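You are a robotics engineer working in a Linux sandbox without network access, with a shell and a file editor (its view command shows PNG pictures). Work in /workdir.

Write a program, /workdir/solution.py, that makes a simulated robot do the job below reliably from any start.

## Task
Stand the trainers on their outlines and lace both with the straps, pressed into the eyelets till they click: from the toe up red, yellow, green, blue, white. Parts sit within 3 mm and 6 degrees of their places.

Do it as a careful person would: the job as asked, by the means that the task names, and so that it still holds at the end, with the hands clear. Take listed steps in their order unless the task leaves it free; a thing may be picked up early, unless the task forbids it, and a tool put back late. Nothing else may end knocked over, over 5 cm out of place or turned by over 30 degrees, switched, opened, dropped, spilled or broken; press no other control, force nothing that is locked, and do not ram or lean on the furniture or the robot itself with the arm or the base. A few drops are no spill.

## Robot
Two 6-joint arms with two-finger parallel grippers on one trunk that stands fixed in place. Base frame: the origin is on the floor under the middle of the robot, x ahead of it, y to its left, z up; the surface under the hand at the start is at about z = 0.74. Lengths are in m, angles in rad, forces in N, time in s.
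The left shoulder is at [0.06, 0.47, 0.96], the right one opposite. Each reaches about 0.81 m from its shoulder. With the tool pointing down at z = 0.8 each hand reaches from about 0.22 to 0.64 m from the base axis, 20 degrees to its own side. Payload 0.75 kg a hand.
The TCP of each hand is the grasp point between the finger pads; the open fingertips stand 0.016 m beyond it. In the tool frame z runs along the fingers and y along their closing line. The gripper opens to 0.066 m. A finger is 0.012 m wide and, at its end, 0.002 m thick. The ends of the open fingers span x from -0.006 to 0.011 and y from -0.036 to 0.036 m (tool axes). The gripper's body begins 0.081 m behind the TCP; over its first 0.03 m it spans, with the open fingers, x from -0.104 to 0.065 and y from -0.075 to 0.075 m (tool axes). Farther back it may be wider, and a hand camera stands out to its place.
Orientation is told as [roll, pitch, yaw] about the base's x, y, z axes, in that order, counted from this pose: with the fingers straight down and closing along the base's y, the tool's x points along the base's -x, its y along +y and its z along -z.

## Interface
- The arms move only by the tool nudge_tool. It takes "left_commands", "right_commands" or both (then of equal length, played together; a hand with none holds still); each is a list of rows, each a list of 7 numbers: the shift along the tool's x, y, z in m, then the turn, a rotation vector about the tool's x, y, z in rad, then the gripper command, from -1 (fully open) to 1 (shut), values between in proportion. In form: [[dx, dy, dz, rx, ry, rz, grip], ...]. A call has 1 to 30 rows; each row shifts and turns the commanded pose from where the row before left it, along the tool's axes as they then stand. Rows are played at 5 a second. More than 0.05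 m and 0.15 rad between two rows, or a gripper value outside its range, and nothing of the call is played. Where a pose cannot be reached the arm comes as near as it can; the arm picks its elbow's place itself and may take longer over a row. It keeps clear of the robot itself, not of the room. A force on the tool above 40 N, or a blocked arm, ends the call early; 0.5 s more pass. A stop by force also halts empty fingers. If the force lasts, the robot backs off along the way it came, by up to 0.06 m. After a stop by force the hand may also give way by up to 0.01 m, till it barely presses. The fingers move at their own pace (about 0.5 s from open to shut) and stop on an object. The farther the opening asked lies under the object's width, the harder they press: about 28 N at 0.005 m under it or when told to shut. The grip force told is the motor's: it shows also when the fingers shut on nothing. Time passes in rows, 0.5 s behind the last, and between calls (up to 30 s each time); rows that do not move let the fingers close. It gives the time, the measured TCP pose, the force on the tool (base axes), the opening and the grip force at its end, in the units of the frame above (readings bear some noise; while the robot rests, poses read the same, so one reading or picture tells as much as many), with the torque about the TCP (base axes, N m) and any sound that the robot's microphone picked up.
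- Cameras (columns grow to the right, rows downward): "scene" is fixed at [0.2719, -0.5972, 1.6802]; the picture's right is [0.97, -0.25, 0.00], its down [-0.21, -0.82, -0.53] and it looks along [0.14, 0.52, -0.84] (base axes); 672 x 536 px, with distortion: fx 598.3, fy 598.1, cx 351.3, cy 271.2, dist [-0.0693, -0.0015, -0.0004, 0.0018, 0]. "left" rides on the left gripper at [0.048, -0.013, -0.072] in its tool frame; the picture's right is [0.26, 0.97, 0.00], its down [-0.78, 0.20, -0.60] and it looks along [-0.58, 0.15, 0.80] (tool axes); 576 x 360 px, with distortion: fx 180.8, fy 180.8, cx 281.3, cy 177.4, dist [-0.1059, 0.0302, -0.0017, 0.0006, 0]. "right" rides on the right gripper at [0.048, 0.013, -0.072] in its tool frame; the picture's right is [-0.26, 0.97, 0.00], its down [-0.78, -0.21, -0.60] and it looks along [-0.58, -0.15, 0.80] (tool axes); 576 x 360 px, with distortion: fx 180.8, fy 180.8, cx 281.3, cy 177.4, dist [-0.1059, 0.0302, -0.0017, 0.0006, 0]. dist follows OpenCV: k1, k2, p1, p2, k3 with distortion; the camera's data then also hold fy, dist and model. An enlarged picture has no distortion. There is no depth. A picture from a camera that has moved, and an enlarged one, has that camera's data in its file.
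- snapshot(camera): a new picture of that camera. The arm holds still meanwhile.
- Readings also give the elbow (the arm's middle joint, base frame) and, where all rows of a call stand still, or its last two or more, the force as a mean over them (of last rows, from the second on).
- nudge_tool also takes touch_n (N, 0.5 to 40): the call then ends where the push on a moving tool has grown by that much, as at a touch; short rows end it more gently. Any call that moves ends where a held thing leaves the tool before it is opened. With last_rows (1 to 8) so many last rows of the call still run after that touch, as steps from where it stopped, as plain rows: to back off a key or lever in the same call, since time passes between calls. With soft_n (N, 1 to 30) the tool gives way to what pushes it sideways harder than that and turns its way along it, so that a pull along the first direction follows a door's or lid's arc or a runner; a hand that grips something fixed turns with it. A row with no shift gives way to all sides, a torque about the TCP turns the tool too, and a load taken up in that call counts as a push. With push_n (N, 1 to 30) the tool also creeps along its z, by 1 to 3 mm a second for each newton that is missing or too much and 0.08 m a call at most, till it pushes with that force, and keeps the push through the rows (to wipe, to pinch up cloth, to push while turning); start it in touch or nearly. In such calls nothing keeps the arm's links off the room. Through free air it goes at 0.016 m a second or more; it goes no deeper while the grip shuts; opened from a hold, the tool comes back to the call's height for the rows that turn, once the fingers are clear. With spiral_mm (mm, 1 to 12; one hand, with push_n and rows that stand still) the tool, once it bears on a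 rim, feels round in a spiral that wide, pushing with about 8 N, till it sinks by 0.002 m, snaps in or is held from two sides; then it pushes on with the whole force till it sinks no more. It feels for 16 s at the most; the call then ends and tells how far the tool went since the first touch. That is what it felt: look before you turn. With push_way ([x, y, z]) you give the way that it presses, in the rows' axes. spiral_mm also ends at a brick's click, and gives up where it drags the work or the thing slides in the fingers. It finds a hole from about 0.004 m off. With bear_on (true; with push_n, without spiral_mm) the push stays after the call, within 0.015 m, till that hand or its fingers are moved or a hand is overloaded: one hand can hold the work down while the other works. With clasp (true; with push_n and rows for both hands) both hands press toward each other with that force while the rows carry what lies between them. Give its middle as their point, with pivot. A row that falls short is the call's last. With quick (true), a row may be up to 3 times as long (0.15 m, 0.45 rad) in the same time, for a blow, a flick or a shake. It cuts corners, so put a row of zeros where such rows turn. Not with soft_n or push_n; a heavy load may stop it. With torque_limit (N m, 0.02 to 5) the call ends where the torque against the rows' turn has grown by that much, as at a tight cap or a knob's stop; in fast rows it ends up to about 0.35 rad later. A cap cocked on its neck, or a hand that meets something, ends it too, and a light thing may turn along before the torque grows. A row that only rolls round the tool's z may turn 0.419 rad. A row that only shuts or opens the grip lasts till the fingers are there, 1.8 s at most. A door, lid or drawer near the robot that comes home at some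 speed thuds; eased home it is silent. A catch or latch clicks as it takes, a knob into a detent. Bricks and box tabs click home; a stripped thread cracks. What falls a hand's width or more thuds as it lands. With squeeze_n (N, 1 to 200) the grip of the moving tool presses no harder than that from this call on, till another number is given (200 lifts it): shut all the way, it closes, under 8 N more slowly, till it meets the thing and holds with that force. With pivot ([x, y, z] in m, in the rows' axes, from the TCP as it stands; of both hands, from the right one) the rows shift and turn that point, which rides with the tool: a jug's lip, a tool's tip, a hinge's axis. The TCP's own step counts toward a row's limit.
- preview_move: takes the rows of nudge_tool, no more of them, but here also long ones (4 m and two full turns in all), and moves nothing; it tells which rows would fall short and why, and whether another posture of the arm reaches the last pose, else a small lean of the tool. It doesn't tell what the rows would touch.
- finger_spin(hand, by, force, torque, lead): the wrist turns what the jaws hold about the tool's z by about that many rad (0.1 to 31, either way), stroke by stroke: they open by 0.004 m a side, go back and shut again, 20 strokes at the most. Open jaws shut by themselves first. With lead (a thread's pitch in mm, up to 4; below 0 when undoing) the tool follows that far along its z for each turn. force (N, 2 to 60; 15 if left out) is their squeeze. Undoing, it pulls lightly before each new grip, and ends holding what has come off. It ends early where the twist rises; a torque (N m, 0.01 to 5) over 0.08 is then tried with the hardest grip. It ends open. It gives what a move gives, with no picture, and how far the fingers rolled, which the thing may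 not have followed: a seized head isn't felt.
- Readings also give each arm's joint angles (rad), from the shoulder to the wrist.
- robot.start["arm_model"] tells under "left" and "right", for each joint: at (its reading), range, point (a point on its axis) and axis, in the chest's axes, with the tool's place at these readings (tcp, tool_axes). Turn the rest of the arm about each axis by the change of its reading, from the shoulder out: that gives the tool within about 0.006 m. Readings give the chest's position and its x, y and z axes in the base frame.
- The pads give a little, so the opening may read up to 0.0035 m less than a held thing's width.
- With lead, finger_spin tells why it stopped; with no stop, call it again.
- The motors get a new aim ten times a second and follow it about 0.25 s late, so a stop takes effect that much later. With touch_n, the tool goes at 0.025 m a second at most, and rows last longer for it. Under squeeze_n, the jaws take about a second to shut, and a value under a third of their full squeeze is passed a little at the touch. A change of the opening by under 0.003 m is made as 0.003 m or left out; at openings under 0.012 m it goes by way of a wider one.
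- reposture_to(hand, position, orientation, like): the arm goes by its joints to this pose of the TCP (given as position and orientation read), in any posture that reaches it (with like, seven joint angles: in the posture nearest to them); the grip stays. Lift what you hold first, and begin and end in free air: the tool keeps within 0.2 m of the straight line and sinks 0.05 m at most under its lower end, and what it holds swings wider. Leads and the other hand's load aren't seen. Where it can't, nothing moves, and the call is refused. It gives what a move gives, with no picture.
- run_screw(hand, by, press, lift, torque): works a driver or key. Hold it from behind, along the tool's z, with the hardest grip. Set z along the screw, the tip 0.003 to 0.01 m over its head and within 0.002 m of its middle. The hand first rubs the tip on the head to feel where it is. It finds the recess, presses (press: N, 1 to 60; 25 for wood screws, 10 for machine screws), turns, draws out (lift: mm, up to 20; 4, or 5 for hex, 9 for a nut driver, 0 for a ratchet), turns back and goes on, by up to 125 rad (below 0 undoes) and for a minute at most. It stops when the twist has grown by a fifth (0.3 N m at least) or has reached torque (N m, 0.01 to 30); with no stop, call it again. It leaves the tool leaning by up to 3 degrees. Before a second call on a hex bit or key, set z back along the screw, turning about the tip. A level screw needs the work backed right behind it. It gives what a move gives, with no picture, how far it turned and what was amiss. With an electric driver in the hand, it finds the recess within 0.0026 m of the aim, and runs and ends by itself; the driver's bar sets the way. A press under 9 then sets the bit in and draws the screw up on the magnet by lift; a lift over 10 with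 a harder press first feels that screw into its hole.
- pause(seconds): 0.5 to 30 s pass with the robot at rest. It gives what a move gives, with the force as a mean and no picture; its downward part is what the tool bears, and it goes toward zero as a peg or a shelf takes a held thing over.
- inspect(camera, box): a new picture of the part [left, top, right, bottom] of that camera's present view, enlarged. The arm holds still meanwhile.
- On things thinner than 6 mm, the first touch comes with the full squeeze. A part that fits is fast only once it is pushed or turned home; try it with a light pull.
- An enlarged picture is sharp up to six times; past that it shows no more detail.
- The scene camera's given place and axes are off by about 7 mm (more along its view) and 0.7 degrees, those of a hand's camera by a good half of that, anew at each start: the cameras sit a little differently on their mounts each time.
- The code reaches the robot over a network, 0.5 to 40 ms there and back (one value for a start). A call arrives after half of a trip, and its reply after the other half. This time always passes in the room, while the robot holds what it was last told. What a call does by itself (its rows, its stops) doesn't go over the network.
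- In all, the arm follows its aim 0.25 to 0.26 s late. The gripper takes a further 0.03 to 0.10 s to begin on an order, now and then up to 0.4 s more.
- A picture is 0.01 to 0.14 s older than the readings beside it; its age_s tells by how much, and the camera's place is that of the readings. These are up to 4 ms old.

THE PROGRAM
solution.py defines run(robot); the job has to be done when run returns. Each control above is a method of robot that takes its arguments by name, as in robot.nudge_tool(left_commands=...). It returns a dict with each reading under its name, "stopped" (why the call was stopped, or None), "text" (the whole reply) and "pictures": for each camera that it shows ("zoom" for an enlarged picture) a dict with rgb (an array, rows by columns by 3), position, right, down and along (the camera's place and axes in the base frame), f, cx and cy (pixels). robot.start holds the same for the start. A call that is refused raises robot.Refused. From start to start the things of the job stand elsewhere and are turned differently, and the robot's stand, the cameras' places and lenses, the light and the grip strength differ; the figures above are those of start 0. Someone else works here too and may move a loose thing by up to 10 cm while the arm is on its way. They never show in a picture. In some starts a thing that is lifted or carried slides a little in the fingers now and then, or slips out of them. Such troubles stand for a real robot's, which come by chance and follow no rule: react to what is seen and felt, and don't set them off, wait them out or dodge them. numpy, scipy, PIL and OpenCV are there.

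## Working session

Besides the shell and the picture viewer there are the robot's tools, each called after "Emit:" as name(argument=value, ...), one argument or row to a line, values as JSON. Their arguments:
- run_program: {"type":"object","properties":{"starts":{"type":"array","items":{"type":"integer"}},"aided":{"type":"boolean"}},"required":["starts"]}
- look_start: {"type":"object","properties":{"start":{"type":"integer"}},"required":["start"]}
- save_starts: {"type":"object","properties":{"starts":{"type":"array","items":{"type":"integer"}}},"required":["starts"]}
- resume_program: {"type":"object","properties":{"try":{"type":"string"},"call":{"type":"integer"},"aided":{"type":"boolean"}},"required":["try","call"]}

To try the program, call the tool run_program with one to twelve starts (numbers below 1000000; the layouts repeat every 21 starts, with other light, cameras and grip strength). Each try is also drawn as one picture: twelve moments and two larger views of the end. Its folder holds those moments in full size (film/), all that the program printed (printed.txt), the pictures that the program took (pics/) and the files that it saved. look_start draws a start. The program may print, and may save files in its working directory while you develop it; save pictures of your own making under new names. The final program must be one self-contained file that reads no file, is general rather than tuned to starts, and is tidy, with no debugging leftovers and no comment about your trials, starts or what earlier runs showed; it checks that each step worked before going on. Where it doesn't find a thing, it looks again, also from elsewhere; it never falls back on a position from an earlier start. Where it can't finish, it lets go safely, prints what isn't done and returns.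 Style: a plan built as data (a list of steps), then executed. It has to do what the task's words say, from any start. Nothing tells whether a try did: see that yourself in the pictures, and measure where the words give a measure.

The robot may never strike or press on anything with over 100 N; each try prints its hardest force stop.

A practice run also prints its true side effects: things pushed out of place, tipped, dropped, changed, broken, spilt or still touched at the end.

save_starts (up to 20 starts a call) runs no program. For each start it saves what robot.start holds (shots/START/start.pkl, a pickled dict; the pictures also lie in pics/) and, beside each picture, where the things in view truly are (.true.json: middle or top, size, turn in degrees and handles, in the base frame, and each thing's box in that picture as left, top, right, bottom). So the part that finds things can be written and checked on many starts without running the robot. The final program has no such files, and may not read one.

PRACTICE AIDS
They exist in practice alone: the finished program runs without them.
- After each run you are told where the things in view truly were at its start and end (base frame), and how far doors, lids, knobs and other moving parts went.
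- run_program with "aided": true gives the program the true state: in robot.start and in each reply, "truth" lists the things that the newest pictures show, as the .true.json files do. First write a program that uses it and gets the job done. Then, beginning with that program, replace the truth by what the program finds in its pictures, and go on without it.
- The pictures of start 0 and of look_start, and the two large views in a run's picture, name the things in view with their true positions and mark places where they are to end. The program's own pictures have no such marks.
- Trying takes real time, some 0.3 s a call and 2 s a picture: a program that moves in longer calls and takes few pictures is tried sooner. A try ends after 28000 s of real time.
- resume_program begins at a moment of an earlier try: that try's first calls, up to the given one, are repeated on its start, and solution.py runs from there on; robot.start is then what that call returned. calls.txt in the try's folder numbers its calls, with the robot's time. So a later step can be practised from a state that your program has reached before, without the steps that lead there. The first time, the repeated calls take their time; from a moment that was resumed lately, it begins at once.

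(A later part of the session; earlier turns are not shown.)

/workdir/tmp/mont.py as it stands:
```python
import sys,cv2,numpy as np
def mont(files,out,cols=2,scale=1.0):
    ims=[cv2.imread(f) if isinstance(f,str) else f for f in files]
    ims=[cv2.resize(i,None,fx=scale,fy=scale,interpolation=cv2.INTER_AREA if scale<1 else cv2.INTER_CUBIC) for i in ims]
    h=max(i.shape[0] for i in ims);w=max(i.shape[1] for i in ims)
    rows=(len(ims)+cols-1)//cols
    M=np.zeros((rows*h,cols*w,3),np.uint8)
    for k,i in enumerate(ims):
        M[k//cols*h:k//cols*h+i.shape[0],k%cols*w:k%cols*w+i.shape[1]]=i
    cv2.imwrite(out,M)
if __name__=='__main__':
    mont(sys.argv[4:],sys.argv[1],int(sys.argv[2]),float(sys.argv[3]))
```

```bash
cd /workdir; cat src/10_geometry.py src/20_shapes.py
```

```text
"""Stand two trainers on their outlines and lace them with press-in straps.

Every part is found by fitting its outline to enlarged pictures, so that it is
known relative to the fingers that are about to touch it.  Lengths are in
metres unless a name or a factor MM says otherwise.
"""
import cv2
import numpy as np
from scipy.interpolate import CubicSpline
from scipy.optimize import least_squares
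from scipy.spatial.transform import Rotation

MM = 0.001
DEG = np.pi / 180
X, Y, Z = np.eye(3)
TABLE = 0.74
WORKSPACE = np.array([[0.18, -0.5, TABLE], [0.82, 0.58, TABLE + 0.03]])
CLEAR = TABLE + 0.175


class Failed(Exception):
    """A step did not work."""


# ---------------------------------------------------------------- geometry

def unit(v):
    v = np.asarray(v, float)
    return v / np.linalg.norm(v, axis=-1, keepdims=True)


def rot(vector):
    return cv2.Rodrigues(np.asarray(vector, float))[0]


def rotvec(matrix):
    return Rotation.from_matrix(matrix[:3, :3]).as_rotvec()


def pose(rotation=None, place=None):
    out = np.eye(4)
    if rotation is not None:
        out[:3, :3] = rotation
    if place is not None:
        out[:3, 3] = place
    return out


def shift(vector):
    return pose(None, vector)


def step(six):
    """The pose for a shift and a rotation vector."""
    return pose(rot(six[3:]), six[:3])


def between(a, b):
    """Shift and rotation vector that lead from pose a to pose b, in a's axes."""
    d = inverse(a) @ b
    return np.r_[d[:3, 3], rotvec(d)]


def inverse(m):
    return pose(m[:3, :3].T, -m[:3, :3].T @ m[:3, 3])


def carry(m, points):
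    return np.asarray(points) @ m[:3, :3].T + m[:3, 3]


def frame(z, y, place):
    """The pose with this z axis whose y axis is as near to y as it can be."""
    z = unit(z)
    y = unit(y - z * np.dot(y, z))
    return pose(np.c_[np.cross(y, z), y, z], place)


def flat(x, y, z, yaw):
    return pose(rot(Z * yaw), [x, y, z])


def yaw_of(m):
    return np.arctan2(m[1, 0], m[0, 0])


def heading(azimuth):
    return np.array([np.cos(azimuth), np.sin(azimuth), 0.0])


def downward(tilt, azimuth):
    """The direction that points down and leans by tilt toward azimuth."""
    return np.sin(tilt) * heading(azimuth) - np.cos(tilt) * Z


def gap(a, b):
    return np.linalg.norm(a[:3, 3] - b[:3, 3])


def angle(a, b):
    return np.linalg.norm(rotvec(a[:3, :3].T @ b[:3, :3]))


# ------------------------------------------------------------------ shapes
# Strap axes: x along it, z up (the pins point down), origin midway between
# the undersides of its two heads.  Trainer axes: x from toe to heel, origin
# under its middle.  Tip axes: the tool's, origin midway between the fingertips.

COLOURS = ("red", "yellow", "green", "blue", "white")
PIN_SPAN = dict(zip(COLOURS, np.array([48.55, 53.1, 54.8, 56.5, 59.5]) * MM))
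PIN_LENGTH = 8.5 * MM
BLOCK_HALF = np.array([7.94, 4.47, 5.39]) * MM
BLOCK = np.array([0, 0, 9.56]) * MM
EYELETS = np.array([
    [[-33.30, -24.46, 80.59], [-33.29, 24.09, 80.59]],
    [[-17.40, -27.20, 89.41], [-17.40, 25.91, 89.41]],
    [[-1.55, -28.22, 98.26], [-1.55, 26.57, 98.26]],
    [[14.32, -29.06, 107.10], [14.32, 27.43, 107.10]],
    [[30.38, -30.57, 114.70], [30.38, 28.95, 114.70]]]) * MM
EYELET_SLOPES = np.array([30, 30, 30, 30, 20]) * DEG
BOARD = TABLE + 0.014
OUTLINES_APART = 0.135
TIP = shift([0.0025, 0, 0.016])
FULL_OPENING = 0.066


def circle(count):
    t = np.linspace(0, 2 * np.pi, count, endpoint=False)
    return np.c_[np.cos(t), np.sin(t), np.zeros(count)]


class Solid:
    """A union of convex lumps, seen by its silhouette."""

    def __init__(self, lumps, shown=None):
        self.lumps = lumps
        self.points = np.vstack(lumps)
        self.shown = shown

    def hulls(self, picture, where):
        for lump in self.lumps:
            uv = picture.project(carry(where, lump))
            order = cv2.convexHull(uv.astype(np.float32), returnPoints=False)[:, 0]
            yield lump[order], uv[order]

    def outline(self, picture, where, spacing=4.0):
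        """Points on the silhouette and its outward normals in the picture."""
        points, normals, owners, sides = [], [], [], []
        for k, (corners, uv) in enumerate(self.hulls(picture, where)):
            edge = np.roll(uv, -1, 0) - uv
            length = np.linalg.norm(edge, axis=1) + 1e-9
            out = np.c_[edge[:, 1], -edge[:, 0]] / length[:, None]
            out *= np.sign((out * (uv - uv.mean(0))).sum())
            sides.append((out, (out * uv).sum(1)))
            run = np.r_[0, np.cumsum(length)]
            at = np.arange(spacing / 2, run[-1], spacing)
            i = np.searchsorted(run, at) - 1
            part = ((at - run[i]) / length[i])[:, None]
            points.append(corners[i] * (1 - part) + np.roll(corners, -1, 0)[i] * part)
            normals.append(out[i])
            owners.append(np.full(len(i), k))
        points, normals, owners = map(np.concatenate, (points, normals, owners))
        probes = picture.project(carry(where, points)) + 1.5 * normals
        keep = self.shown(points) if self.shown else np.ones(len(points), bool)
        for k, (out, offset) in enumerate(sides):
            keep &= (owners == k) | ((probes @ out.T - offset).max(1) > 0)
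        return points[keep], normals[keep]

    def mask(self, picture, where):
        out = np.zeros(picture.rgb.shape[:2], np.uint8)
        for _, uv in self.hulls(picture, where):
            corners = np.round(np.clip(uv, -8000, 8000) * 8).astype(np.int32)
            cv2.fillConvexPoly(out, corners, 1, shift=3)
        return out


def strap_solid(colour):
    half, ring = PIN_SPAN[colour] / 2, circle(16)
    t = np.linspace(0, np.pi / 2, 4)
    ball = np.array([[np.cos(a) * np.cos(b), np.cos(a) * np.sin(b), np.sin(a)]
                     for a in t for b in t])
    corner = BLOCK_HALF + (ball - 1) * 2.4 * MM
    lumps = [BLOCK + np.vstack([corner * [i, j, k]
                                for i in (-1, 1) for j in (-1, 1) for k in (-1, 1)])]
    for end in (-1, 1):
        for profile in ([(3.9, 0), (3.9, 3.04), (3.06, 3.88)],
                        [(1.44, 0), (1.44, -6.9), (0.6, -8.5)]):
            lumps.append(np.vstack([(ring * r + Z * z) * MM + X * end * half
                                    for r, z in profile]))
        cuts = [X * end * x + MM * (ring[:, [2, 0, 1]] * [0, 3.23, 1.7]
                                    + Z * (7.11 - 5.05 * (x / half) ** 1.94))
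                for x in np.linspace(7 * MM, half - 2 * MM, 4)]
        lumps += [np.vstack(cuts[i:i + 2]) for i in range(3)]
    return Solid(lumps)


STRAPS = {colour: strap_solid(colour) for colour in COLOURS}


def finger_solid(opening, length=0.022):
    lumps = [np.array([[x, side * (opening / 2 + y), -back]
                       for back in (0, length)
                       for x, skew in ((4.95 * MM + 0.199 * back, 0.028),
                                       (-4.95 * MM - 0.339 * back, -0.028))
                       for y in (0.089 * back - 0.09 * MM, 1.48 * MM + (0.408 + skew) * back)])
             for side in (-1, 1)]
    return Solid(lumps, lambda points: points[:, 2] > 0.002 - length)


def lattice(low, high, spacing):
    """Points that fill a box."""
    axes = [np.linspace(a, b, int((b - a) / spacing) + 2) for a, b in zip(low, high)]
    return np.stack(np.meshgrid(*axes), -1).reshape(-1, len(axes))


HAND = MM * np.vstack([lattice(low, high, 16) for low, high in (
    ([-22, -75, -120], [22, 75, -97]),
    ([-107, -24, -150], [-30, 24, -97]),
    ([30, -28, -110], [63, 28, -88]),
    ([-35, -40, -220], [35, 40, -120]))])


class Eyelets:
    """The metal rings of one trainer, seen by their inner and outer edges."""

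    RADIUS, WIRE = 3.45 * MM, 0.7 * MM

    def __init__(self, mirrored):
        self.pairs = EYELETS * [1, -1 if mirrored else 1, 1]
        self.points = self.pairs.reshape(-1, 3)
        self.laced = 0

    def rings(self):
        """For each ring that no strap covers: its middle, its axis and its spokes."""
        for row in range(self.laced, len(self.pairs)):
            for middle in self.pairs[row]:
                lean = rot(-Y * EYELET_SLOPES[row]) @ rot(-X * np.sign(middle[1]) * 7.5 * DEG)
                yield middle, lean[:, 2], self.RADIUS * circle(14) @ lean.T

    def outline(self, picture, where):
        eye = carry(inverse(where), picture.pose[:3, 3])
        points, outward = [], []
        for middle, axis, spokes in self.rings():
            across = unit(np.cross(np.cross(axis, spokes), middle + spokes - eye))
            for sign in (1, -1):
                points.append(middle + spokes + sign * self.WIRE * across)
                outward.append(sign * across)
        points, outward = np.vstack(points), np.vstack(outward)
        uv = picture.project(carry(where, points))
        return points, unit(picture.project(carry(where, points + outward * 1e-4)) - uv)



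class Outline:
    """A sole's outline painted on the board, in the axes of the trainer that belongs there."""

    SIDES = [-1.7, 18.5, 35.8, 40.0, 38.2, 34.8, 40.2, 49.8, 52.4, 49.9, 41.5, 28.0, 10.8,
             -8.0, -26.5, -41.2, -50.3, -52.4, -47.6, -42.5, -42.9, -44.0, -39.4, -22.1, -1.7]

    def __init__(self, mirrored):
        side = CubicSpline(np.linspace(0, 2 * np.pi, len(self.SIDES)), self.SIDES, bc_type="periodic")
        t = np.linspace(0, 2 * np.pi, 160, endpoint=False)
        mirror = [1, -1 if mirrored else 1, 1]
        self.points = np.c_[148.0 * np.cos(t), side(t), 0 * t] * mirror * MM
        self.outward = unit(np.c_[side(t, 1), 148.0 * np.sin(t), 0 * t]) * mirror

    def outline(self, picture, where):
        along = np.cross(Z, self.outward)
        uv, beside, out = (picture.project(carry(where, self.points + 1e-4 * way))
                           for way in (0, along, self.outward))
        normals = unit(beside - uv)[:, ::-1] * [1, -1]
        return self.points, normals * np.sign((normals * (out - uv)).sum(1))[:, None]
```

```bash
cd /workdir; cat src/30_vision.py
```

```text
# ------------------------------------------------------------------ vision

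def blur(image, sigma):
    return cv2.GaussianBlur(image, (0, 0), sigma)


def camera_pose(data):
    u, _, v = np.linalg.svd(np.c_[data["right"], data["down"], data["along"]])
    return pose(u @ v, data["position"])


class Picture:
    """An enlarged picture, which has no distortion, and where it was taken from."""

    def __init__(self, data, where, joints=None):
        self.rgb = data["rgb"]
        self.f = data["f"]
        self.centre = np.array([data["cx"], data["cy"]])
        self.size = np.array(self.rgb.shape[1::-1])
        self.pose = where
        self.joints = joints
        self.hidden = np.zeros(self.rgb.shape[:2], np.uint8)
        self.layers = {}

    def local(self, points):
        return (np.asarray(points) - self.pose[:3, 3]) @ self.pose[:3, :3]

    def project(self, points):
        p = self.local(points)
        return p[..., :2] / np.maximum(p[..., 2:], 1e-3) * self.f + self.centre

    def on_level(self, uv, height):
        """Where the rays through these pixels meet the level at this height."""
        xy = (np.asarray(uv, float) - self.centre) / self.f
        rays = np.c_[xy, np.ones(len(xy))] @ self.pose[:3, :3].T
        return self.pose[:3, 3] + rays * ((height - self.pose[2, 3]) / rays[:, 2])[:, None]

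    def pixels_per_metre(self, point):
        return self.f / self.local(point)[2]

    def shows(self, uv):
        inside = (uv > 2).all(-1) & (uv < self.size - 3).all(-1)
        i = np.clip(uv, 0, self.size - 1).astype(int)
        return inside & (self.hidden[i[..., 1], i[..., 0]] == 0)

    def hide(self, solid, where, margin=3):
        grown = cv2.dilate(solid.mask(self, where), np.ones((2 * margin + 1,) * 2, np.uint8))
        self.hidden = self.hidden | grown

    def layer(self, name):
        """A grey picture that is high where the pixels look like the named stuff."""
        if name not in self.layers:
            r, g, b = cv2.split(blur(self.rgb.astype(np.float32), 0.7))
            total = (r + g + b + 60) / 2
            self.layers[name] = {
                "red": lambda: (r - 1.5 * g + 0.5 * b) / total,
                "yellow": lambda: ((r + g) / 2 - b) / total,
                "green": lambda: (g - (r + b) / 2) / total,
                "blue": lambda: (b - r) / total,
                "white": lambda: np.minimum(np.minimum(r, g), b) / 255,
                "finger": lambda: -np.minimum(np.maximum(np.maximum(r, g), b), 130) / 255,
                "paint": lambda: (b - r) / total,
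            }[name]()
        return self.layers[name]


def sample(layer, uv):
    uv = uv.astype(np.float32)
    return cv2.remap(layer, uv[..., 0], uv[..., 1], cv2.INTER_LINEAR,
                     borderMode=cv2.BORDER_REPLICATE)


def nearest_edges(layer, uv, normals, reach):
    """How far along each normal the layer falls off most steeply, and how steeply."""
    s = np.arange(-np.ceil(reach) - 1, np.ceil(reach) + 2)
    values = sample(layer, uv[:, None] + s[None, :, None] * normals[:, None])
    fall, s = values[:, :-2] - values[:, 2:], s[1:-1]
    k = np.clip((fall * np.exp(-(s / reach) ** 2)).argmax(1), 1, len(s) - 2)
    before, peak, after = (fall[np.arange(len(k)), k + d] for d in (-1, 0, 1))
    fine = (after - before) / (2 * np.maximum(2 * peak - before - after, 1e-6))
    return s[k] + np.clip(fine, -1, 1), peak


class Fit:
    """A shape's pose, refined from a guess by the edges in one picture.

    spread: how far the guess may be off, as shifts and turns in the shape's axes.
    reach: how far from the guess an edge is looked for at first.
    """

    def __init__(self, picture, shape, stuff, guess, spread, reach, contrast=0.02):
        self.picture, self.pose = picture, guess
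        self.support, self.count, self.information = 0.0, 0, np.zeros((6, 6))
        stiffness = 1 / np.asarray(spread, float) ** 2
        layer = picture.layer(stuff)
        first = reach * picture.pixels_per_metre(carry(guess, shape.points.mean(0)))
        reaches = [r for r in first * 0.62 ** np.arange(8) if r > 3.5] + [3.5, 3, 3]
        for r in reaches:
            points, normals = shape.outline(picture, self.pose)
            uv = picture.project(carry(self.pose, points))
            seen = picture.shows(uv)
            if seen.sum() < 12:
                return
            points, normals, uv = points[seen], normals[seen], uv[seen]
            along, steep = nearest_edges(blur(layer, r / 10) if r > 8 else layer, uv, normals, r)
            targets = uv + normals * along[:, None]
            clear = np.clip(steep / max(np.percentile(steep, 60), 1e-4), 0, 1) ** 2
            scale = max(r / 4, 0.7)
            for _ in range(3):
                world = carry(self.pose, points)
                miss = ((picture.project(world) - targets) * normals).sum(1)
                p = picture.local(world)
                pull = np.c_[normals, -(normals * p[:, :2]).sum(1) / p[:, 2]] * picture.f / p[:, 2:]
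                pull = pull @ picture.pose[:3, :3].T @ self.pose[:3, :3]
                slope = np.c_[pull, np.cross(points, pull)]
                weight = clear / (scale ** 2 + miss ** 2) / 4
                self.information = slope.T @ (slope * weight[:, None])
                self.pose = self.pose @ step(-np.linalg.solve(
                    self.information + np.diag(stiffness),
                    slope.T @ (weight * miss) + stiffness * between(guess, self.pose)))
        agree = (abs(miss) < 1.3) & (steep > contrast)
        self.support, self.count = agree.mean(), int(agree.sum())


def spread(shifts, turns):
    """Six uncertainties from millimetres and degrees, each one number or three."""
    return np.r_[np.broadcast_to(shifts, 3) * MM, np.broadcast_to(turns, 3) * DEG]


def slide(picture, solid, stuff, where, reach, part=None):
    """The shift in pixels, up to reach, that best lays a silhouette on the picture."""
    scale = picture.pixels_per_metre(carry(where, solid.points.mean(0)))
    fine, wide = max(0.4 * MM * scale, 1), 1.8 * MM * scale
    mask = solid.mask(picture, where).astype(np.float32)
    pattern = blur(mask, fine) - blur(mask, wide)
    if part is not None:
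        pattern *= part
    layer = picture.layer(stuff)
    pad = int(reach * scale)
    detail = cv2.copyMakeBorder(blur(layer, fine) - blur(layer, wide), *[pad] * 4,
                                cv2.BORDER_CONSTANT, value=0)
    _, score, _, at = cv2.minMaxLoc(cv2.matchTemplate(detail, pattern, cv2.TM_CCORR))
    return np.array(at, float) - pad, score / max((pattern ** 2).sum(), 1e-6)


def bright_rings(picture, diameter):
    """Middles of the bright rings of about this many pixels that lie on black."""
    layer = picture.layer("white")
    size = int(diameter) | 1
    ridges = cv2.morphologyEx(layer, cv2.MORPH_TOPHAT, np.ones((size, size), np.uint8))
    bright = ((ridges > 0.13) & (layer - ridges < 0.27)).astype(np.uint8)
    _, labels, stats, _ = cv2.connectedComponentsWithStats(bright)
    found = []
    for x, y, w, h, _ in stats[1:]:
        if 0.55 * diameter < max(w, h) < 1.9 * diameter and min(w, h) > 0.25 * diameter:
            middle = np.array([x + (w - 1) / 2, y + (h - 1) / 2])
            if layer[int(middle[1] + 0.5), int(middle[0] + 0.5)] < 0.75 * layer[y:y + h, x:x + w].max():
                found.append(middle)
    return np.array(found).reshape(-1, 2)


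def spot_eyelets(picture, eyelets, near, radius):
    """Roughly, the pose of a trainer whose eyelets lie within radius of a point."""
    model, floor = eyelets.points, near[2] - eyelets.points[:, 2].mean()
    uv = bright_rings(picture, 8.3 * MM * picture.pixels_per_metre(near))
    uv = uv[np.linalg.norm(picture.on_level(uv, near[2]) - near, axis=1) < radius]
    if len(uv) < 6:
        return None
    places = np.array([picture.on_level(uv, floor + point[2])[:, :2] for point in model])
    best, best_score = None, 5.0
    for a, b in ((0, 6), (1, 7), (2, 8), (3, 9), (0, 1), (4, 5), (8, 9)):
        span = (model[b] - model[a])[:2]
        seen = places[b][None] - places[a][:, None]
        fitting = abs(np.linalg.norm(seen, axis=2) / np.linalg.norm(span) - 1) < 0.15
        for i, j in zip(*np.nonzero(fitting)):
            yaw = np.arctan2(*seen[i, j][::-1]) - np.arctan2(*span[::-1])
            middle = places[a, i] + places[b, j] - (rot(Z * yaw) @ (model[a] + model[b]))[:2]
            guess = flat(*middle / 2, floor, yaw)
            misses = np.linalg.norm(places - carry(guess, model)[:, None, :2], axis=2)
            score = np.exp(-(misses.min(1) / (6 * MM)) ** 2).sum()
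            if score > best_score:
                best, best_score = guess, score
    return best


def fit_eyelets(picture, eyelets, guess, doubt, reach=6 * MM):
    """Fit a trainer by its rings, each sought within reach of where the guess has it."""
    layer, middles, targets = picture.layer("white"), [], []
    for middle, _, spokes in eyelets.rings():
        scale = picture.pixels_per_metre(carry(guess, middle))
        shifts = scale * lattice([-reach] * 2, [reach] * 2, 0.4 * MM)[:, None]
        inner, wire, outer = (picture.project(carry(guess, middle + k * spokes)) + shifts
                              for k in (0.45, 1, 1.55))
        ridge = sample(layer, wire) - np.maximum(sample(layer, inner), sample(layer, outer))
        score = (np.clip(ridge, -0.05, 0.15) * picture.shows(wire)).mean(1)
        if score.max() > 0.05:
            middles.append(middle)
            targets.append(picture.project(carry(guess, middle))
                           + shifts[score > 0.93 * score.max(), 0].mean(0))
    centre = shift(eyelets.points.mean(0))

    def residuals(six):
        seen = picture.project(carry(guess @ centre @ step(six) @ inverse(centre), middles))
        return np.r_[(seen - targets).ravel() / (0.3 * MM * scale), six / doubt]

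    if middles:
        six = least_squares(residuals, np.zeros(6), x_scale=0.01, loss="soft_l1").x
        six = least_squares(residuals, six, x_scale=0.01, loss="cauchy").x
        guess = guess @ centre @ step(six) @ inverse(centre)
    return Fit(picture, eyelets, "white", guess, doubt, 0.8 * MM)


class Map:
    """A level of the room seen from above, redrawn from a picture."""

    def __init__(self, picture, low, high, height, spacing):
        self.picture, self.low, self.spacing = picture, np.array(low[:2]), spacing
        x, y = np.meshgrid(*(np.arange(a, b, spacing) for a, b in zip(low[:2], high[:2])))
        self.points = np.stack([x, y, np.full_like(x, height)], -1)
        self.uv = picture.project(self.points)

    def layer(self, name):
        fine = self.spacing * self.picture.pixels_per_metre(self.points.mean((0, 1)))
        return sample(blur(self.picture.layer(name), 0.3 * fine), self.uv)


def spot_board(picture):
    """Roughly, the pose of the point midway between the two outlines."""
    seen = Map(picture, *WORKSPACE, BOARD, 3 * MM)
    paint, best = np.clip(seen.layer("paint"), -0.35, 0), (0.4, None)
    for yaw in np.arange(-20, 21, 2.5) * DEG:
        pattern = np.zeros((89, 109), np.uint8)
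        for side in (-1, 1):
            points = (Outline(side > 0).points + Y * side * OUTLINES_APART / 2) @ rot(Z * yaw).T
            cv2.fillPoly(pattern, [np.round(points[:, :2] / seen.spacing + [54, 44]).astype(int)], 1)
        match = cv2.matchTemplate(paint, pattern.astype(np.float32), cv2.TM_CCOEFF_NORMED)
        _, score, _, (column, row) = cv2.minMaxLoc(match)
        if score > best[0]:
            best = score, flat(*seen.points[row + 44, column + 54], yaw)
    return best[1]
```

```bash
cd /workdir; cat src/40_arm.py
```

```text
# -------------------------------------------------------------------- arms

MOVING_JOINTS = [0, 1, 3, 4, 5, 6]
SCATTER = np.array([1.0, 1.8, 3.0, 3.5, 3.0, 3.5]) * 1e-3
ROW_SHIFT, ROW_TURN, MOST_ROWS = 0.048, 0.145, 30


class Arm:
    """One arm: its kinematics, its calibration and what it was last told.

    Poses are true poses of the tip.  The joints' readings are off by constant
    angles, which are learned from pictures; they also trail their aim by a
    sag plus friction, which is learned from every free move.
    """

    def __init__(self, robot, name):
        self.robot, self.name = robot, name
        self.side = 1 if name == "left" else -1
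        start = robot.start
        model = start["arm_model"][name]
        points = np.array(model["point"]) + start["chest position"]
        self.shoulder = points[1]
        ends = [points[1], points[3], points[5], np.add(model["tcp"], start["chest position"])]
        self.links = np.linalg.norm(np.diff(ends, axis=0), axis=1)
        upper = points[3] - points[1]
        self.crank = np.arctan2(np.hypot(*upper[:2]), upper[2]) - model["at"][1]
        self.limits = np.array(model["range"])[MOVING_JOINTS].T + [[0.08], [-0.08]]
        self.limits[0, 2] = self.crank + 0.3
        self.limits[0, 4] = 0.25
        self.offsets, self.calibrated = np.zeros(6), False
        self.parked = self.tip_at(np.array([-1.85 * self.side, -0.6, 2.35, 0, 0.95, 0]))
        self.note(start)
        self.aim = self.joints.copy()
        self.grip = -1.0
        self.lens = start["pictures"][name]
        self.told_mount = inverse(self.tool(self.joints)) @ camera_pose(self.lens)
        self.mount = inverse(TIP) @ self.told_mount
        self.lag = np.array([[0, -8, 0, 0, 0, 0], [3, 17, 9, 6, 5, 5]]).T * 1e-3
        self.lag_doubt = np.array([np.diag([s, s / 2]) ** 2 for s in self.lag[:, 1]])

    def tool(self, q):
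        turn = rot(Z * q[0])
        forearm = turn @ rot(Y * (q[1] + q[2]))
        hand = forearm @ rot(Z * q[3]) @ rot(Y * q[4]) @ rot(Z * q[5])
        ways = np.c_[turn @ rot(Y * (q[1] + self.crank))[:, 2], forearm[:, 2], hand[:, 2]]
        return pose(hand, self.shoulder + ways @ self.links)

    def solve(self, tool):
        """Joint angles for a pose of the tool; the arm stretches toward what is too far."""
        upper, fore, hand = self.links
        wrist = tool[:3, 3] - hand * tool[:3, 2] - self.shoulder
        bend = np.arccos(np.clip((wrist @ wrist - upper ** 2 - fore ** 2) / (2 * upper * fore), -1, 1))
        lean = (np.arctan2(np.hypot(*wrist[:2]), wrist[2])
                - np.arctan2(fore * np.sin(bend), upper + fore * np.cos(bend)))
        waist = np.arctan2(wrist[1], wrist[0])
        r = (rot(Z * waist) @ rot(Y * (lean + bend))).T @ tool[:3, :3]
        return np.array([waist, lean - self.crank, bend + self.crank, np.arctan2(r[1, 2], r[0, 2]),
                         np.arccos(np.clip(r[2, 2], -1, 1)), np.arctan2(r[2, 1], -r[2, 0])])

    def tip_at(self, joints):
        return self.tool(joints + self.offsets) @ TIP

    @property
    def tip(self):
        return self.tip_at(self.joints)

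    def joints_for(self, tip):
        return self.solve(tip @ inverse(TIP)) - self.offsets

    def reaches(self, tip):
        q = self.joints_for(tip)
        return bool((q > self.limits[0]).all() and (q < self.limits[1]).all())

    def note(self, reply):
        turn = Rotation.from_euler("xyz", reply[self.name + "_orientation"]).as_matrix()
        self.joints = self.solve(pose(turn @ np.diag([-1.0, 1, -1]), reply[self.name + "_position"]))
        self.opening = reply[self.name + "_gripper_width"]
        self.force = np.array(reply[self.name + "_contact_force"])
        self.reply = reply

    def set_opening(self, opening):
        """Choose the opening that the next rows ask for."""
        self.grip = float(np.clip(1 - 2 * opening / FULL_OPENING, -1, 1))

    def rows_to(self, aims):
        """Rows that lead the commanded pose through these joint angles."""
        rows, last = [], self.aim
        for aim in aims:
            six = between(self.tool(last), self.tool(aim))
            parts = max(np.linalg.norm(six[:3]) / ROW_SHIFT, np.linalg.norm(six[3:]) / ROW_TURN)
            if parts > 1:
                self.aim, before = last, self.aim
                rows += self.rows_to(np.linspace(last, aim, int(parts) + 2)[1:])
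                self.aim = before
            else:
                rows.append([*map(float, six), self.grip])
            last = aim
        return rows

    def play(self, aims, **options):
        """Send the arm through these aims and return the last reply."""
        rows = self.rows_to(aims)
        for first in range(0, len(rows), MOST_ROWS):
            reply = self.robot.nudge_tool(
                **{self.name + "_commands": rows[first:first + MOST_ROWS]}, **options)
            self.note(reply)
            if reply["stopped"]:
                self.aim = self.joints
                return reply
        self.aim = np.array(aims[-1])
        return reply

    def follow(self, path, rest=0, learn=True, **options):
        """Move the joints along a path, leading each by as much as it trails."""
        start, last, aims = self.joints, self.joints, []
        for q in path:
            way = np.where(abs(q - last) * len(path) > [4e-4, 4e-4, 6e-4, 3e-3, 1e-3, 3e-3],
                           np.sign(q - last), 0)
            aims.append(np.clip(q + self.lag[:, 0] + way * self.lag[:, 1],
                                *(self.limits + [[-0.06], [0.06]])))
            pace, last = abs(q - last), q
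        reply = self.play(aims + aims[-1:] * rest, **options)
        if learn and not reply["stopped"]:
            self.learn_lag(way, pace * 0.5 ** rest, self.joints - start, path[-1] - start)
        return reply

    def learn_lag(self, way, pace, moved, wanted):
        travel = np.linalg.norm(moved)
        for j in range(6):
            size = self.lag[j, 1]
            self.lag_doubt[j] += np.diag([0.12 + min(travel, 1) * 0.6, 0.06 + min(travel, 1) * 0.2]) ** 2 * size ** 2
            if way[j]:
                trail = self.aim[j] - self.joints[j]
                if abs(wanted[j]) > 1e-3 and moved[j] / wanted[j] < 0.25:
                    trail += way[j] * 0.12 * size
                h = np.array([1, way[j]])
                gain = self.lag_doubt[j] @ h / (h @ self.lag_doubt[j] @ h + (SCATTER[j] + 0.1 * pace[j]) ** 2)
                self.lag[j] += gain * (trail - h @ self.lag[j])
                self.lag_doubt[j] -= np.outer(gain, h @ self.lag_doubt[j])
                self.lag[j, 1] = np.clip(self.lag[j, 1], 1.5e-3, 0.03)

    def line(self, target, stride=0.03, start=None):
        """Joint angles along the straight way to a pose."""
        start = self.tip if start is None else start
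        six = between(start, target)
        count = int(max(np.linalg.norm(six[:3]) / stride, np.linalg.norm(six[3:]) / 0.13)) + 1
        return [self.joints_for(start @ step(six * k / count)) for k in range(1, count + 1)]

    def swing(self, target, start=None):
        """Joint angles along the way to a pose on which all joints turn evenly."""
        first = self.joints if start is None else self.joints_for(start)
        last = self.joints_for(target)
        marks = [self.tool(q) for q in np.linspace(first, last, 9)]
        count = max(max(gap(a, b) / 0.042, angle(a, b) / 0.135) for a, b in zip(marks, marks[1:]))
        return list(np.linspace(first, last, int(8 * count) + 2)[1:])

    def move(self, *targets, stride=0.03, rest=1, **options):
        """Go straight through these poses."""
        path, start = [], self.tip
        for target in targets:
            if not self.reaches(target):
                raise Failed(f"the {self.name} arm cannot reach there")
            path += self.line(target, stride, start)
            start = target
        return self.follow(path, rest, **options)

    def raised(self, tip):
        """The pose straight above this one at which the hand clears all that stands."""
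        lowest = min(carry(tip, HAND)[:, 2].min(), tip[2, 3])
        return shift(Z * max(CLEAR - lowest, 0)) @ tip

    def way_to(self, target):
        """Joint angles along the way up, across and down to a pose."""
        up, over = self.raised(self.tip), self.raised(target)
        path = self.line(up, 0.04) if gap(up, self.tip) > 0.005 else []
        path += path[-1:] + [self.joints_for(self.raised(self.tip_at(q))) for q in self.swing(over, up)]
        if gap(over, target) > 0.005:
            path += path[-1:] + self.line(target, 0.035, over)
        return path

    def travel(self, target):
        if not self.reaches(target):
            raise Failed(f"the {self.name} arm cannot reach there")
        if self.follow(self.way_to(target), rest=1)["stopped"]:
            raise Failed("a move was stopped: " + self.reply["stopped"])

    def settle(self, target, within=0.5 * MM, tries=5):
        """Close in on a pose by the readings."""
        for _ in range(tries):
            now = self.tip
            straight = angle(now, target) < 0.9 * DEG
            if straight and gap(now, target) < within:
                return True
            if straight:
                slope = np.array([self.tip_at(self.joints + d)[:3, 3] - now[:3, 3]
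                                  for d in np.eye(6)[:3] * 1e-4]).T / 1e-4
                goal = self.joints + np.r_[np.linalg.solve(slope, target[:3, 3] - now[:3, 3]), 0, 0, 0]
                if angle(self.tip_at(goal), target) > 0.9 * DEG:
                    goal = self.joints_for(target)
            else:
                goal = self.joints_for(target)
            self.follow([goal], rest=1)
        return gap(self.tip, target) < within

    def work_fingers(self, opening, **options):
        """Open or shut without moving."""
        self.set_opening(opening)
        return self.play([self.aim], **options)

    def viewpoint(self, point, way, distance, across, lead=14 * DEG):
        """The pose from which the camera sees a point along a way, clear of the fingers."""
        turn = frame(way, across, point)[:3, :3] @ rot(Y * lead)
        view = pose(turn, point - way * distance - turn @ self.mount[:3, 3])
        return shift(way * gap(view, self.raised(view)) / way[2]) @ view

    def look(self, points, margin=0.01):
        """An enlarged picture of these points from the hand's camera."""
        data = enlarge(self.robot, self.name, self.lens, self.tip @ self.mount, points, margin)
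        joints = self.solve(camera_pose(data) @ inverse(self.told_mount))
        picture = Picture(data, self.tip_at(joints) @ self.mount, joints)
        picture.tip = self.tip_at(joints)
        picture.hide(finger_solid(self.opening, 0.045), picture.tip)
        return picture


def enlarge(robot, camera, lens, where, points, margin):
    """The camera's data and enlarged picture for a box round these points."""
    local = carry(inverse(where), np.reshape(points, (-1, 3)))
    local = np.vstack([local + margin * d for d in (X, -X, Y, -Y)])
    local[:, 2] = np.maximum(local[:, 2], np.linalg.norm(local[:, :2], axis=1) / 2)
    matrix = np.array([[lens["f"], 0, lens["cx"]], [0, lens.get("fy", lens["f"]), lens["cy"]], [0, 0, 1]])
    uv = cv2.projectPoints(local, np.zeros(3), np.zeros(3), matrix,
                           np.asarray(lens.get("dist", np.zeros(5)), float))[0].reshape(-1, 2)
    size = np.array(lens["rgb"].shape[1::-1])
    low, high = np.clip(uv.min(0), 0, size), np.clip(uv.max(0), 0, size)
    half = size / 2 * np.clip(((high - low) / size).max(), 1 / 6, 1)
    middle = np.clip((low + high) / 2, half, size - half)
    box = [int(round(v)) for v in (*(middle - half), *(middle + half))]
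    return robot.inspect(camera=camera, box=box)["pictures"]["zoom"]


def survey(robot):
    """The workspace as the scene camera shows it, pieced together from enlarged pictures."""
    lens = robot.start["pictures"]["scene"]
    where, tile = camera_pose(lens), np.array(lens["rgb"].shape[1::-1])
    f = np.linalg.norm(where[:3, 3] - WORKSPACE.mean(0)) / (0.7 * MM)
    local = carry(inverse(where), lattice(*WORKSPACE, 0.02))
    uv = local[:, :2] / local[:, 2:] * f
    low, size = uv.min(0), np.ptp(uv, axis=0).astype(int)
    rgb, hidden = np.zeros((*size[::-1], 3), np.uint8), np.ones(size[::-1], np.uint8)
    part = size / np.ceil(size / (0.97 * tile))
    for corner in np.unique(np.minimum((uv - low) // part, np.round(size / part) - 1), axis=0):
        edges = (low + part * (corner + lattice([-0.05] * 2, [1.05] * 2, 2))) / f
        data = enlarge(robot, "scene", lens, where, carry(where, np.c_[edges, np.ones(4)]), 0)
        zoom = f / data["f"]
        warp = np.c_[np.eye(2) * zoom, -low - zoom * np.array([data["cx"], data["cy"]])]
        covered = cv2.warpAffine(np.full(tile[::-1], 255, np.uint8), warp, size) == 255
        rgb[covered], hidden[covered] = cv2.warpAffine(data["rgb"], warp, size)[covered], 0
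    picture = Picture(dict(rgb=rgb, f=f, cx=-low[0], cy=-low[1]), where)
    picture.hidden = hidden
    return picture


def together(*moves):
    """Lead both arms through their paths at once; each move is (arm, path)."""
    plans = {arm: [q + arm.lag[:, 0] for q in path] for arm, path in moves}
    rows = {arm: arm.rows_to(aims) for arm, aims in plans.items()}
    count = max(map(len, rows.values())) + 2
    for arm in rows:
        rows[arm] += [[0.0] * 6 + [arm.grip]] * (count - len(rows[arm]))
    for first in range(0, count, MOST_ROWS):
        reply = arm.robot.nudge_tool(**{arm.name + "_commands": rows[arm][first:first + MOST_ROWS]
                                        for arm in rows})
        for arm in rows:
            arm.note(reply)
            arm.aim = arm.joints if reply["stopped"] else plans[arm][-1]
        if reply["stopped"]:
            raise Failed("a move was stopped: " + str(reply["stopped"]))
```

```bash
cd /workdir; cat src/50_calibration.py src/70_trainer.py src/90_main.py
```

```text
# ------------------------------------------------------------- calibration

def find_fingers(arm):
    """Learn where the camera sits by the fingertips in its picture; False if unclear."""
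    fingers = finger_solid(arm.opening)
    ends = np.array([lump[:4].mean(0) for lump in fingers.lumps])
    picture = arm.look(carry(arm.tip, ends), 0.016)
    picture.hidden[:] = 0
    rows, columns = np.mgrid[:picture.size[1], :picture.size[0]]
    seen = []
    for lump, uv in zip(fingers.lumps, picture.project(carry(picture.tip, ends))):
        near = np.hypot(columns - uv[0], rows - uv[1]) < 0.1 * picture.f
        seen.append(uv + slide(picture, Solid([lump]), "finger", picture.tip, 0.012, near)[0])
    off = least_squares(lambda d: (picture.project(carry(picture.tip, ends + d)) - seen).ravel(),
                        np.zeros(3), x_scale=MM).x
    fit = Fit(picture, fingers, "finger", picture.tip @ shift(off), spread(10, 0.4), 2 * MM)
    if fit.support < 0.6 or gap(fit.pose, picture.tip) > 0.015:
        return False
    arm.mount = inverse(fit.pose) @ picture.pose
    return True


def learn_offsets(arm, outlines, trainers):
    """Learn the joints' offsets from views of an outline and of a standing trainer.

    Returns the pose of the outline.
    """
    def seen(fit, x):
        camera = arm.tool(fit.picture.joints + x[:6]) @ TIP @ arm.mount @ step(x[10:])
        return camera @ inverse(fit.picture.pose) @ fit.pose

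    def residuals(x):
        misses = [between(flat(*x[6:10]), seen(fit, x)) / spread(0.6, 0.3) for fit in outlines]
        for fit in trainers:
            stands = seen(fit, x)
            misses.append([(stands[2, 3] - TABLE) / MM, *stands[:2, 2] / (0.4 * DEG)])
        return np.concatenate([*misses, x[:6] / (1.7 * DEG), [(x[8] - BOARD) / MM],
                               x[10:] / spread(0.5, 0.25)])

    first = outlines[0].pose
    x = np.r_[arm.offsets, first[:2, 3], BOARD, yaw_of(first), np.zeros(6)]
    x = least_squares(residuals, x, x_scale=0.01, loss="soft_l1").x
    arm.offsets = x[:6]
    return flat(*x[6:10])


# ---------------------------------------------------------------- trainers

class Trainer:
    """One trainer, its outline, and the arm on its side, in whose eyes both are known."""

    def __init__(self, cell, arm):
        self.cell, self.arm = cell, arm
        self.name = "right trainer" if arm.side > 0 else "left trainer"
        self.eyelets, self.outline = Eyelets(arm.side > 0), Outline(arm.side > 0)
        self.middle = self.eyelets.points.mean(0)
        self.place = self.pose = None
        self.grasp = frame(downward(30 * DEG, 0), Y, [0.014, arm.side * 0.0297, 0.096])

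    def view(self, point, tilt, azimuth, distance, roll=0, lead=17):
        """Bring the camera to see a point; angles in degrees, azimuth toward the other arm."""
        azimuth = -self.arm.side * azimuth * DEG
        for more in range(0, 40, 5):
            view = self.arm.viewpoint(point, downward((tilt + more) * DEG, azimuth), distance,
                                      heading(azimuth + (90 - self.arm.side * roll) * DEG), lead * DEG)
            if self.arm.reaches(view):
                return self.arm.travel(view)
        raise Failed(f"the {self.arm.name} arm cannot get a view there")

    def find_outline(self):
        """Measure the outline from several sides, which also calibrates the arm."""
        guess, fits = self.cell.board @ shift(Y * self.arm.side * OUTLINES_APART / 2), []
        for view in ((25, 40, 0.25, 70), (35, 35, 0.27, 0), (30, 10, 0.33, -40), (45, 0, 0.3, 0),
                     (40, 20, 0.33, 30), (50, 10, 0.27, -20)):
            self.view(guess[:3, 3], *view, lead=24)
            picture = self.arm.look(carry(guess, self.outline.points), 0.025)
            fit = Fit(picture, self.outline, "paint", guess, spread(20, 4), 0.03, 0.05)
            fit = Fit(picture, self.outline, "paint", fit.pose, spread(20, 4), 0.008, 0.05)
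            if fit.support > 0.75 and fit.count > 80:
                fits.append(fit)
                guess = learn_offsets(self.arm, fits, [])
            if len(fits) == 4:
                break
        if len(fits) < 2:
            raise Failed(f"the outline of the {self.name} was not seen")
        self.place, self.outline_fits = guess, fits

    def track(self, guess, doubt=spread(5, 3)):
        """The trainer's pose by its eyelets, if it is still about where it was."""
        picture = self.arm.look(carry(guess, self.eyelets.points), 0.016)
        fit = fit_eyelets(picture, self.eyelets, guess, doubt)
        return fit if fit.support > 0.7 and fit.count > 100 else None

    def find(self):
        """Find the trainer afresh: where it last was, else by the scene camera, else by looking round."""
        def hints():
            yield self.pose
            beside = self.place[:3, 3] + Y * self.arm.side * 0.1 + self.middle
            for afresh in (False, True):
                yield spot_eyelets(self.cell.survey(afresh), self.eyelets, beside, 0.19)
            for x, y in ((0, 0.14), (-0.12, 0.14), (0, 0), (0, 0.26), (-0.12, 0.26)):
                yield self.place @ shift([x, self.arm.side * y, 0])

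        for hint in hints():
            if hint is None:
                continue
            near = carry(hint, self.middle)
            self.view(near, 35, -self.arm.side * np.clip(yaw_of(hint) / DEG, -40, 40), 0.19)
            for radius in (0.075, 0.15):
                picture = self.arm.look(near, radius)
                guess = spot_eyelets(picture, self.eyelets, near, radius + 0.04)
                if guess is None:
                    continue
                guess = fit_eyelets(picture, self.eyelets, guess, spread(15, 8), 8 * MM).pose
                fit = self.track(guess, spread(10, 8))
                if fit:
                    self.pose = fit.pose
                    return fit
        raise Failed(f"the {self.name} was not found")

    def is_home(self, where, within=2.5 * MM):
        off = between(self.place, where)
        return (np.hypot(*off[:2]) < within and abs(off[2]) < 3 * MM
                and np.hypot(*off[3:5]) < 2 * DEG and abs(off[5]) < 2 * DEG)

    def take(self):
        """Pinch the nearer eyelet flap over the trainer's middle; False if it had moved."""
        arm = self.arm
        arm.set_opening(0.027)
        for back, go in ((0.04, arm.travel), (0.026, arm.move), (0.016, arm.move)):
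            go(self.pose @ self.grasp @ shift(-Z * back))
            fit = self.track(self.pose)
            if not fit:
                return False
            self.pose = fit.pose
            if back < 0.03 and np.hypot(*between(self.pose @ self.grasp, arm.tip)[:2]) < 2 * MM:
                break
        arm.move(self.pose @ self.grasp @ shift(Z * MM), stride=0.004, learn=False)
        arm.work_fingers(0)
        fit = self.track(self.pose)
        if not fit or not 0.0145 < arm.opening < 0.024:
            return False
        self.pose = fit.pose
        off = between(self.pose @ self.grasp, arm.tip)
        return abs(off[0]) < 6 * MM and off[2] > -4 * MM

    def carry_to(self, where, stride=0.012, **options):
        """Move the held trainer to a pose and see how it sits then; False if it has slipped."""
        arm = self.arm
        held = inverse(arm.tip) @ self.pose
        arm.move(where @ inverse(held), stride=stride, **options)
        fit = self.track(arm.tip @ held, spread(5, 5)) if arm.opening > 0.012 else None
        if fit:
            self.pose = arm.tip @ inverse(fit.picture.tip) @ fit.pose
        return fit is not None

    def set_down(self):
        """Lift the held trainer over the pegs and lower it between them; False if it slipped."""
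        over = 0.052
        level = flat(*self.pose[:2, 3], BOARD + over, yaw_of(self.pose))
        if not (self.carry_to(shift(Z * 0.02) @ self.pose, 0.006) and self.carry_to(level)
                and self.carry_to(shift(Z * over) @ self.place, 0.02)):
            return False
        for _ in range(3):
            for height in (0.044, 0.038, 0.033, 0.028):
                if not self.carry_to(shift(Z * height) @ self.place, 0.004):
                    return False
                off = between(self.place, self.pose)
                if np.hypot(*off[:2]) < 1.3 * MM and abs(off[5]) < 0.4 * DEG:
                    break
            if not self.carry_to(shift(-Z * 0.008) @ self.place, 0.005, learn=False):
                return False
            if self.is_home(self.pose, 3.5 * MM):
                return True
            if not self.carry_to(shift(Z * over) @ self.place, 0.008):
                return False
        return False

    def let_go(self):
        arm = self.arm
        arm.follow([arm.joints], learn=False)
        arm.work_fingers(0.027)
        arm.move(arm.tip @ shift(-Z * 0.035), stride=0.012, learn=False)

    def stand(self):
        """Stand the trainer on its outline."""
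        self.find_outline()
        fit = self.find()
        self.place = learn_offsets(self.arm, self.outline_fits, [fit])
        self.pose = self.arm.tip_at(fit.picture.joints) @ inverse(fit.picture.tip) @ fit.pose
        for _ in range(6):
            if self.is_home(self.pose):
                return
            lag = self.arm.lag.copy()
            if self.take():
                self.set_down()
            self.arm.lag = lag
            self.let_go()
            self.arm.set_opening(FULL_OPENING)
            self.find()
        raise Failed(f"the {self.name} is not on its outline")


# ----------------------------------------------------------------- the job

class Cell:
    """The robot and what it knows of the table."""

    def __init__(self, robot):
        self.robot = robot
        self.arms = {name: Arm(robot, name) for name in ("left", "right")}
        self.trainers = {"left": Trainer(self, self.arms["right"]),
                         "right": Trainer(self, self.arms["left"])}
        self.scene = self.board = None

    def park(self, arms=None):
        moves = [(arm, arm.way_to(arm.parked)) for arm in arms or self.arms.values()
                 if gap(arm.tip, arm.parked) > 0.05]
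        if moves:
            together(*moves)

    def survey(self, afresh=True):
        if afresh or self.scene is None:
            self.park()
            self.scene = survey(self.robot)
        return self.scene

    def get_ready(self):
        """Learn where the hands' cameras sit, and find the board."""
        for arm in self.arms.values():
            arm.set_opening(FULL_OPENING)
        for y in (0.3, 0.15, 0.36, 0.22):
            unknown = [arm for arm in self.arms.values() if not arm.calibrated]
            if unknown:
                together(*[(arm, arm.way_to(frame(-Z, Y, [0.25, arm.side * y, 0.95]))) for arm in unknown])
            for arm in unknown:
                arm.calibrated = find_fingers(arm)
        self.board = spot_board(self.survey())
```

```bash
cd /workdir; cat dev/e4.py dev/tracer.py dev/hooks.py solution.py
```

```text
import sys; sys.path.insert(0,'/workdir/dev')
from hooks import *; from tracer import instrument
S=load(); instrument(S)
def run(robot):
    c=S.Cell(Rec(robot)); c.get_ready()
    for t in c.trainers.values():
        try: t.stand()
        except S.Failed: pass
        c.park()
    c.survey(); print('\n'*1900)
"""wrap the program's functions to log and draw what they do"""
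from hooks import *
def instrument(S,save=True):
    T=[0.0]
    def wrap(owner,name,after):
        f=getattr(owner,name)
        def g(*a,**k):
            try: r=f(*a,**k)
            except S.Failed as e: print(f'{T[0]:.0f}s',name,'FAILED',e); raise
            m=after(r,*a,**k)
            if m: print(f'{T[0]:.0f}s',name,m,flush=True)
            return r
        setattr(owner,name,g)
    def note(r,a,reply):
        T[0]=reply['t']
        if reply.get('stopped') or reply.get('heard'): return f"{a.name} {reply.get('heard','')} {(reply['stopped'] or '')[:90]} F {a.force}"
    wrap(S.Arm,'note',note)
    LOG=[]
    def fol(r,a,path,*x,**k):
        LOG.append((a.name,np.array(path),a.aim.copy(),a.joints.copy(),a.lag.copy(),x,k,a.opening)); 
        if save and len(LOG)%10==0: pickle.dump(LOG,open('moves.pkl','wb'))
    wrap(S.Arm,'follow',fol)
    def ov(p,items,name):
        if save: overlay(S,p,items,f'{T[0]:03.0f}s_{name}')
    wrap(S,'find_fingers',lambda r,a:f'{a.name} {r} {(a.mount[:3,3]*1e3).round(1)}')
    def sv(r,robot):
        if save: N[0]+=1; cv2.imwrite(f'o{N[0]:03d}_scene.jpg',r.rgb[...,::-1]); pickle.dump(dict(rgb=r.rgb,f=r.f,cx=r.centre[0],cy=r.centre[1],pose=r.pose,hidden=r.hidden),open(f'scene{N[0]:03d}.pkl','wb'))
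    wrap(S,'survey',sv)
    wrap(S,'spot_board',lambda r,p:'None' if r is None else f'{r[:2,3]} {np.degrees(S.yaw_of(r)):.1f}')
    wrap(S,'fit_eyelets',lambda r,p,e,*a,**k:ov(p,[(e,r.pose)],f'eye{r.support*100:.0f}_{r.count}'))
    def lo(r,a,O,Tt):
        if not Tt: ov(O[-1].picture,[(S.Outline(a.side>0),O[-1].pose)],'outline')
        else: return f'{np.degrees(a.offsets).round(1)} {r[:3,3]} {np.degrees(S.yaw_of(r)):.1f} n={len(O)}'
    wrap(S,'learn_offsets',lo)
    wrap(S.Trainer,'find',lambda r,t:six(S,t.place,t.pose))
    wrap(S.Trainer,'take',lambda r,t:f'{r} w{t.arm.opening} {t.arm.reply[t.arm.name+"_finger_force"]}N '+six(S,t.pose@t.grasp,t.arm.tip))
    wrap(S.Trainer,'carry_to',lambda r,t,w,*a,**k:f'{r} z{(w[2,3]-t.place[2,3])*1e3:.0f} '+six(S,w,t.pose)+' grip '+six(S,t.pose@t.grasp,t.arm.tip))
    return wrap,ov
"""development hooks: save pictures with overlays, log moves"""
import sys,glob,types,pickle,time,cv2,numpy as np
np.set_printoptions(precision=4,suppress=True,linewidth=200)
def load(upto='99'):
    m=types.ModuleType('S'); sys.modules['S']=m
    src=''.join(open(f).read() for f in sorted(glob.glob('/workdir/src/*.py')) if f.split('/')[-1][:2]<=upto)
    exec(compile(src,'/workdir/tmp/built.py','exec'),m.__dict__)
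    try: open('/workdir/tmp/built.py','w').write(src)
    except OSError: pass
    return m
N=[0]
def overlay(S,pic,items,name,save=True):
    im=pic.rgb[...,::-1].copy()
    for shape,where in items:
        P,n=shape.outline(pic,where)
        uv=pic.project(S.carry(where,P))
        for u in uv[pic.shows(uv)]: cv2.circle(im,tuple((u*8).astype(int)),5,(255,0,255),-1,cv2.LINE_AA,3)
    N[0]+=1
    if save: cv2.imwrite(f'o{N[0]:03d}_{name}.jpg',im,[1,90])
    return im
def six(S,a,b):
    d=S.between(a,b); return f'{(d[:3]*1e3).round(1)} {np.degrees(d[3:]).round(1)}'
def truthT(S,t,flip=1):
    R=S.rot(S.Z*np.radians(t['yaw']))@(S.rot(S.X*flip*np.pi/2) if t['tilt']>45 else np.eye(3))
    return S.pose(R,np.array(t['centre'])-R@[0,0,.0032])
class Rec:
    """records every call; optionally replays the first n calls of an earlier record"""
    def __init__(s,robot,replay=None,n=0):
        s.robot=robot; s.out=open('rec.pkl','wb'); s.k=0; s.n=n; s.Refused=getattr(robot,'Refused',Exception)
        s.old=read_rec(replay) if replay else None
        s.start=unpack(s.old[0][2]) if replay else robot.start
        s.put('start',{},s.start)
    def put(s,name,kw,r):
        if 'pictures' in r: r=dict(r,pictures={c:dict(p,rgb=cv2.imencode('.png',p['rgb'],[cv2.IMWRITE_PNG_COMPRESSION,1])[1]) for c,p in r['pictures'].items()})
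        pickle.dump((name,kw,r),s.out); s.out.flush()
    def __getattr__(s,name):
        def call(**kw):
            s.k+=1
            if s.k<=s.n:
                assert s.old[s.k][0]==name,(s.k,name,s.old[s.k][0]); pickle.dump(s.old[s.k],s.out); return unpack(s.old[s.k][2])
            r=getattr(s.robot,name)(**kw); s.put(name,kw,r); return r
        return call
def unpack(r):
    return dict(r,pictures={c:dict(p,rgb=cv2.imdecode(p['rgb'],1)) for c,p in r['pictures'].items()}) if 'pictures' in r else r
def read_rec(path):
    out=[]; f=open(path if path.endswith('.pkl') else f'/workdir/runs/{path}/rec.pkl','rb')
    while True:
        try: out.append(pickle.load(f))
        except (EOFError,pickle.UnpicklingError): return out
def plot(series,size=(260,200),title=''):
    """series: list of (x,y,bgr)"""
    im=np.full((size[1],size[0],3),255,np.uint8); xs=np.concatenate([s[0] for s in series]); ys=np.concatenate([s[1] for s in series])
    fx=lambda x:(10+(np.array(x)-xs.min())/(np.ptp(xs)+1e-9)*(size[0]-20)).astype(int); fy=lambda y:(size[1]-15-(np.array(y)-ys.min())/(np.ptp(ys)+1e-9)*(size[1]-35)).astype(int)
    cv2.line(im,(int(fx(0)),0),(int(fx(0)),999),(200,)*3); cv2.line(im,(0,int(fy(0))),(999,int(fy(0))),(200,)*3)
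    for x,y,c in series:
        for u,v in zip(fx(x),fy(y)): cv2.circle(im,(int(u),int(v)),2,c,-1)
    cv2.putText(im,f'{title} y {ys.min():.1f}..{ys.max():.1f}',(2,11),0,.38,(0,0,0)); cv2.putText(im,f'x {xs.min():.1f}..{xs.max():.1f}',(2,size[1]-3),0,.38,(0,0,0)); cv2.rectangle(im,(0,0),(size[0]-1,size[1]-1),(0,0,0))
    return im
sys.path.insert(0,'/workdir/tmp')
from mont import mont
import sys; sys.path.insert(0,'/workdir/dev')
from e4 import run
```

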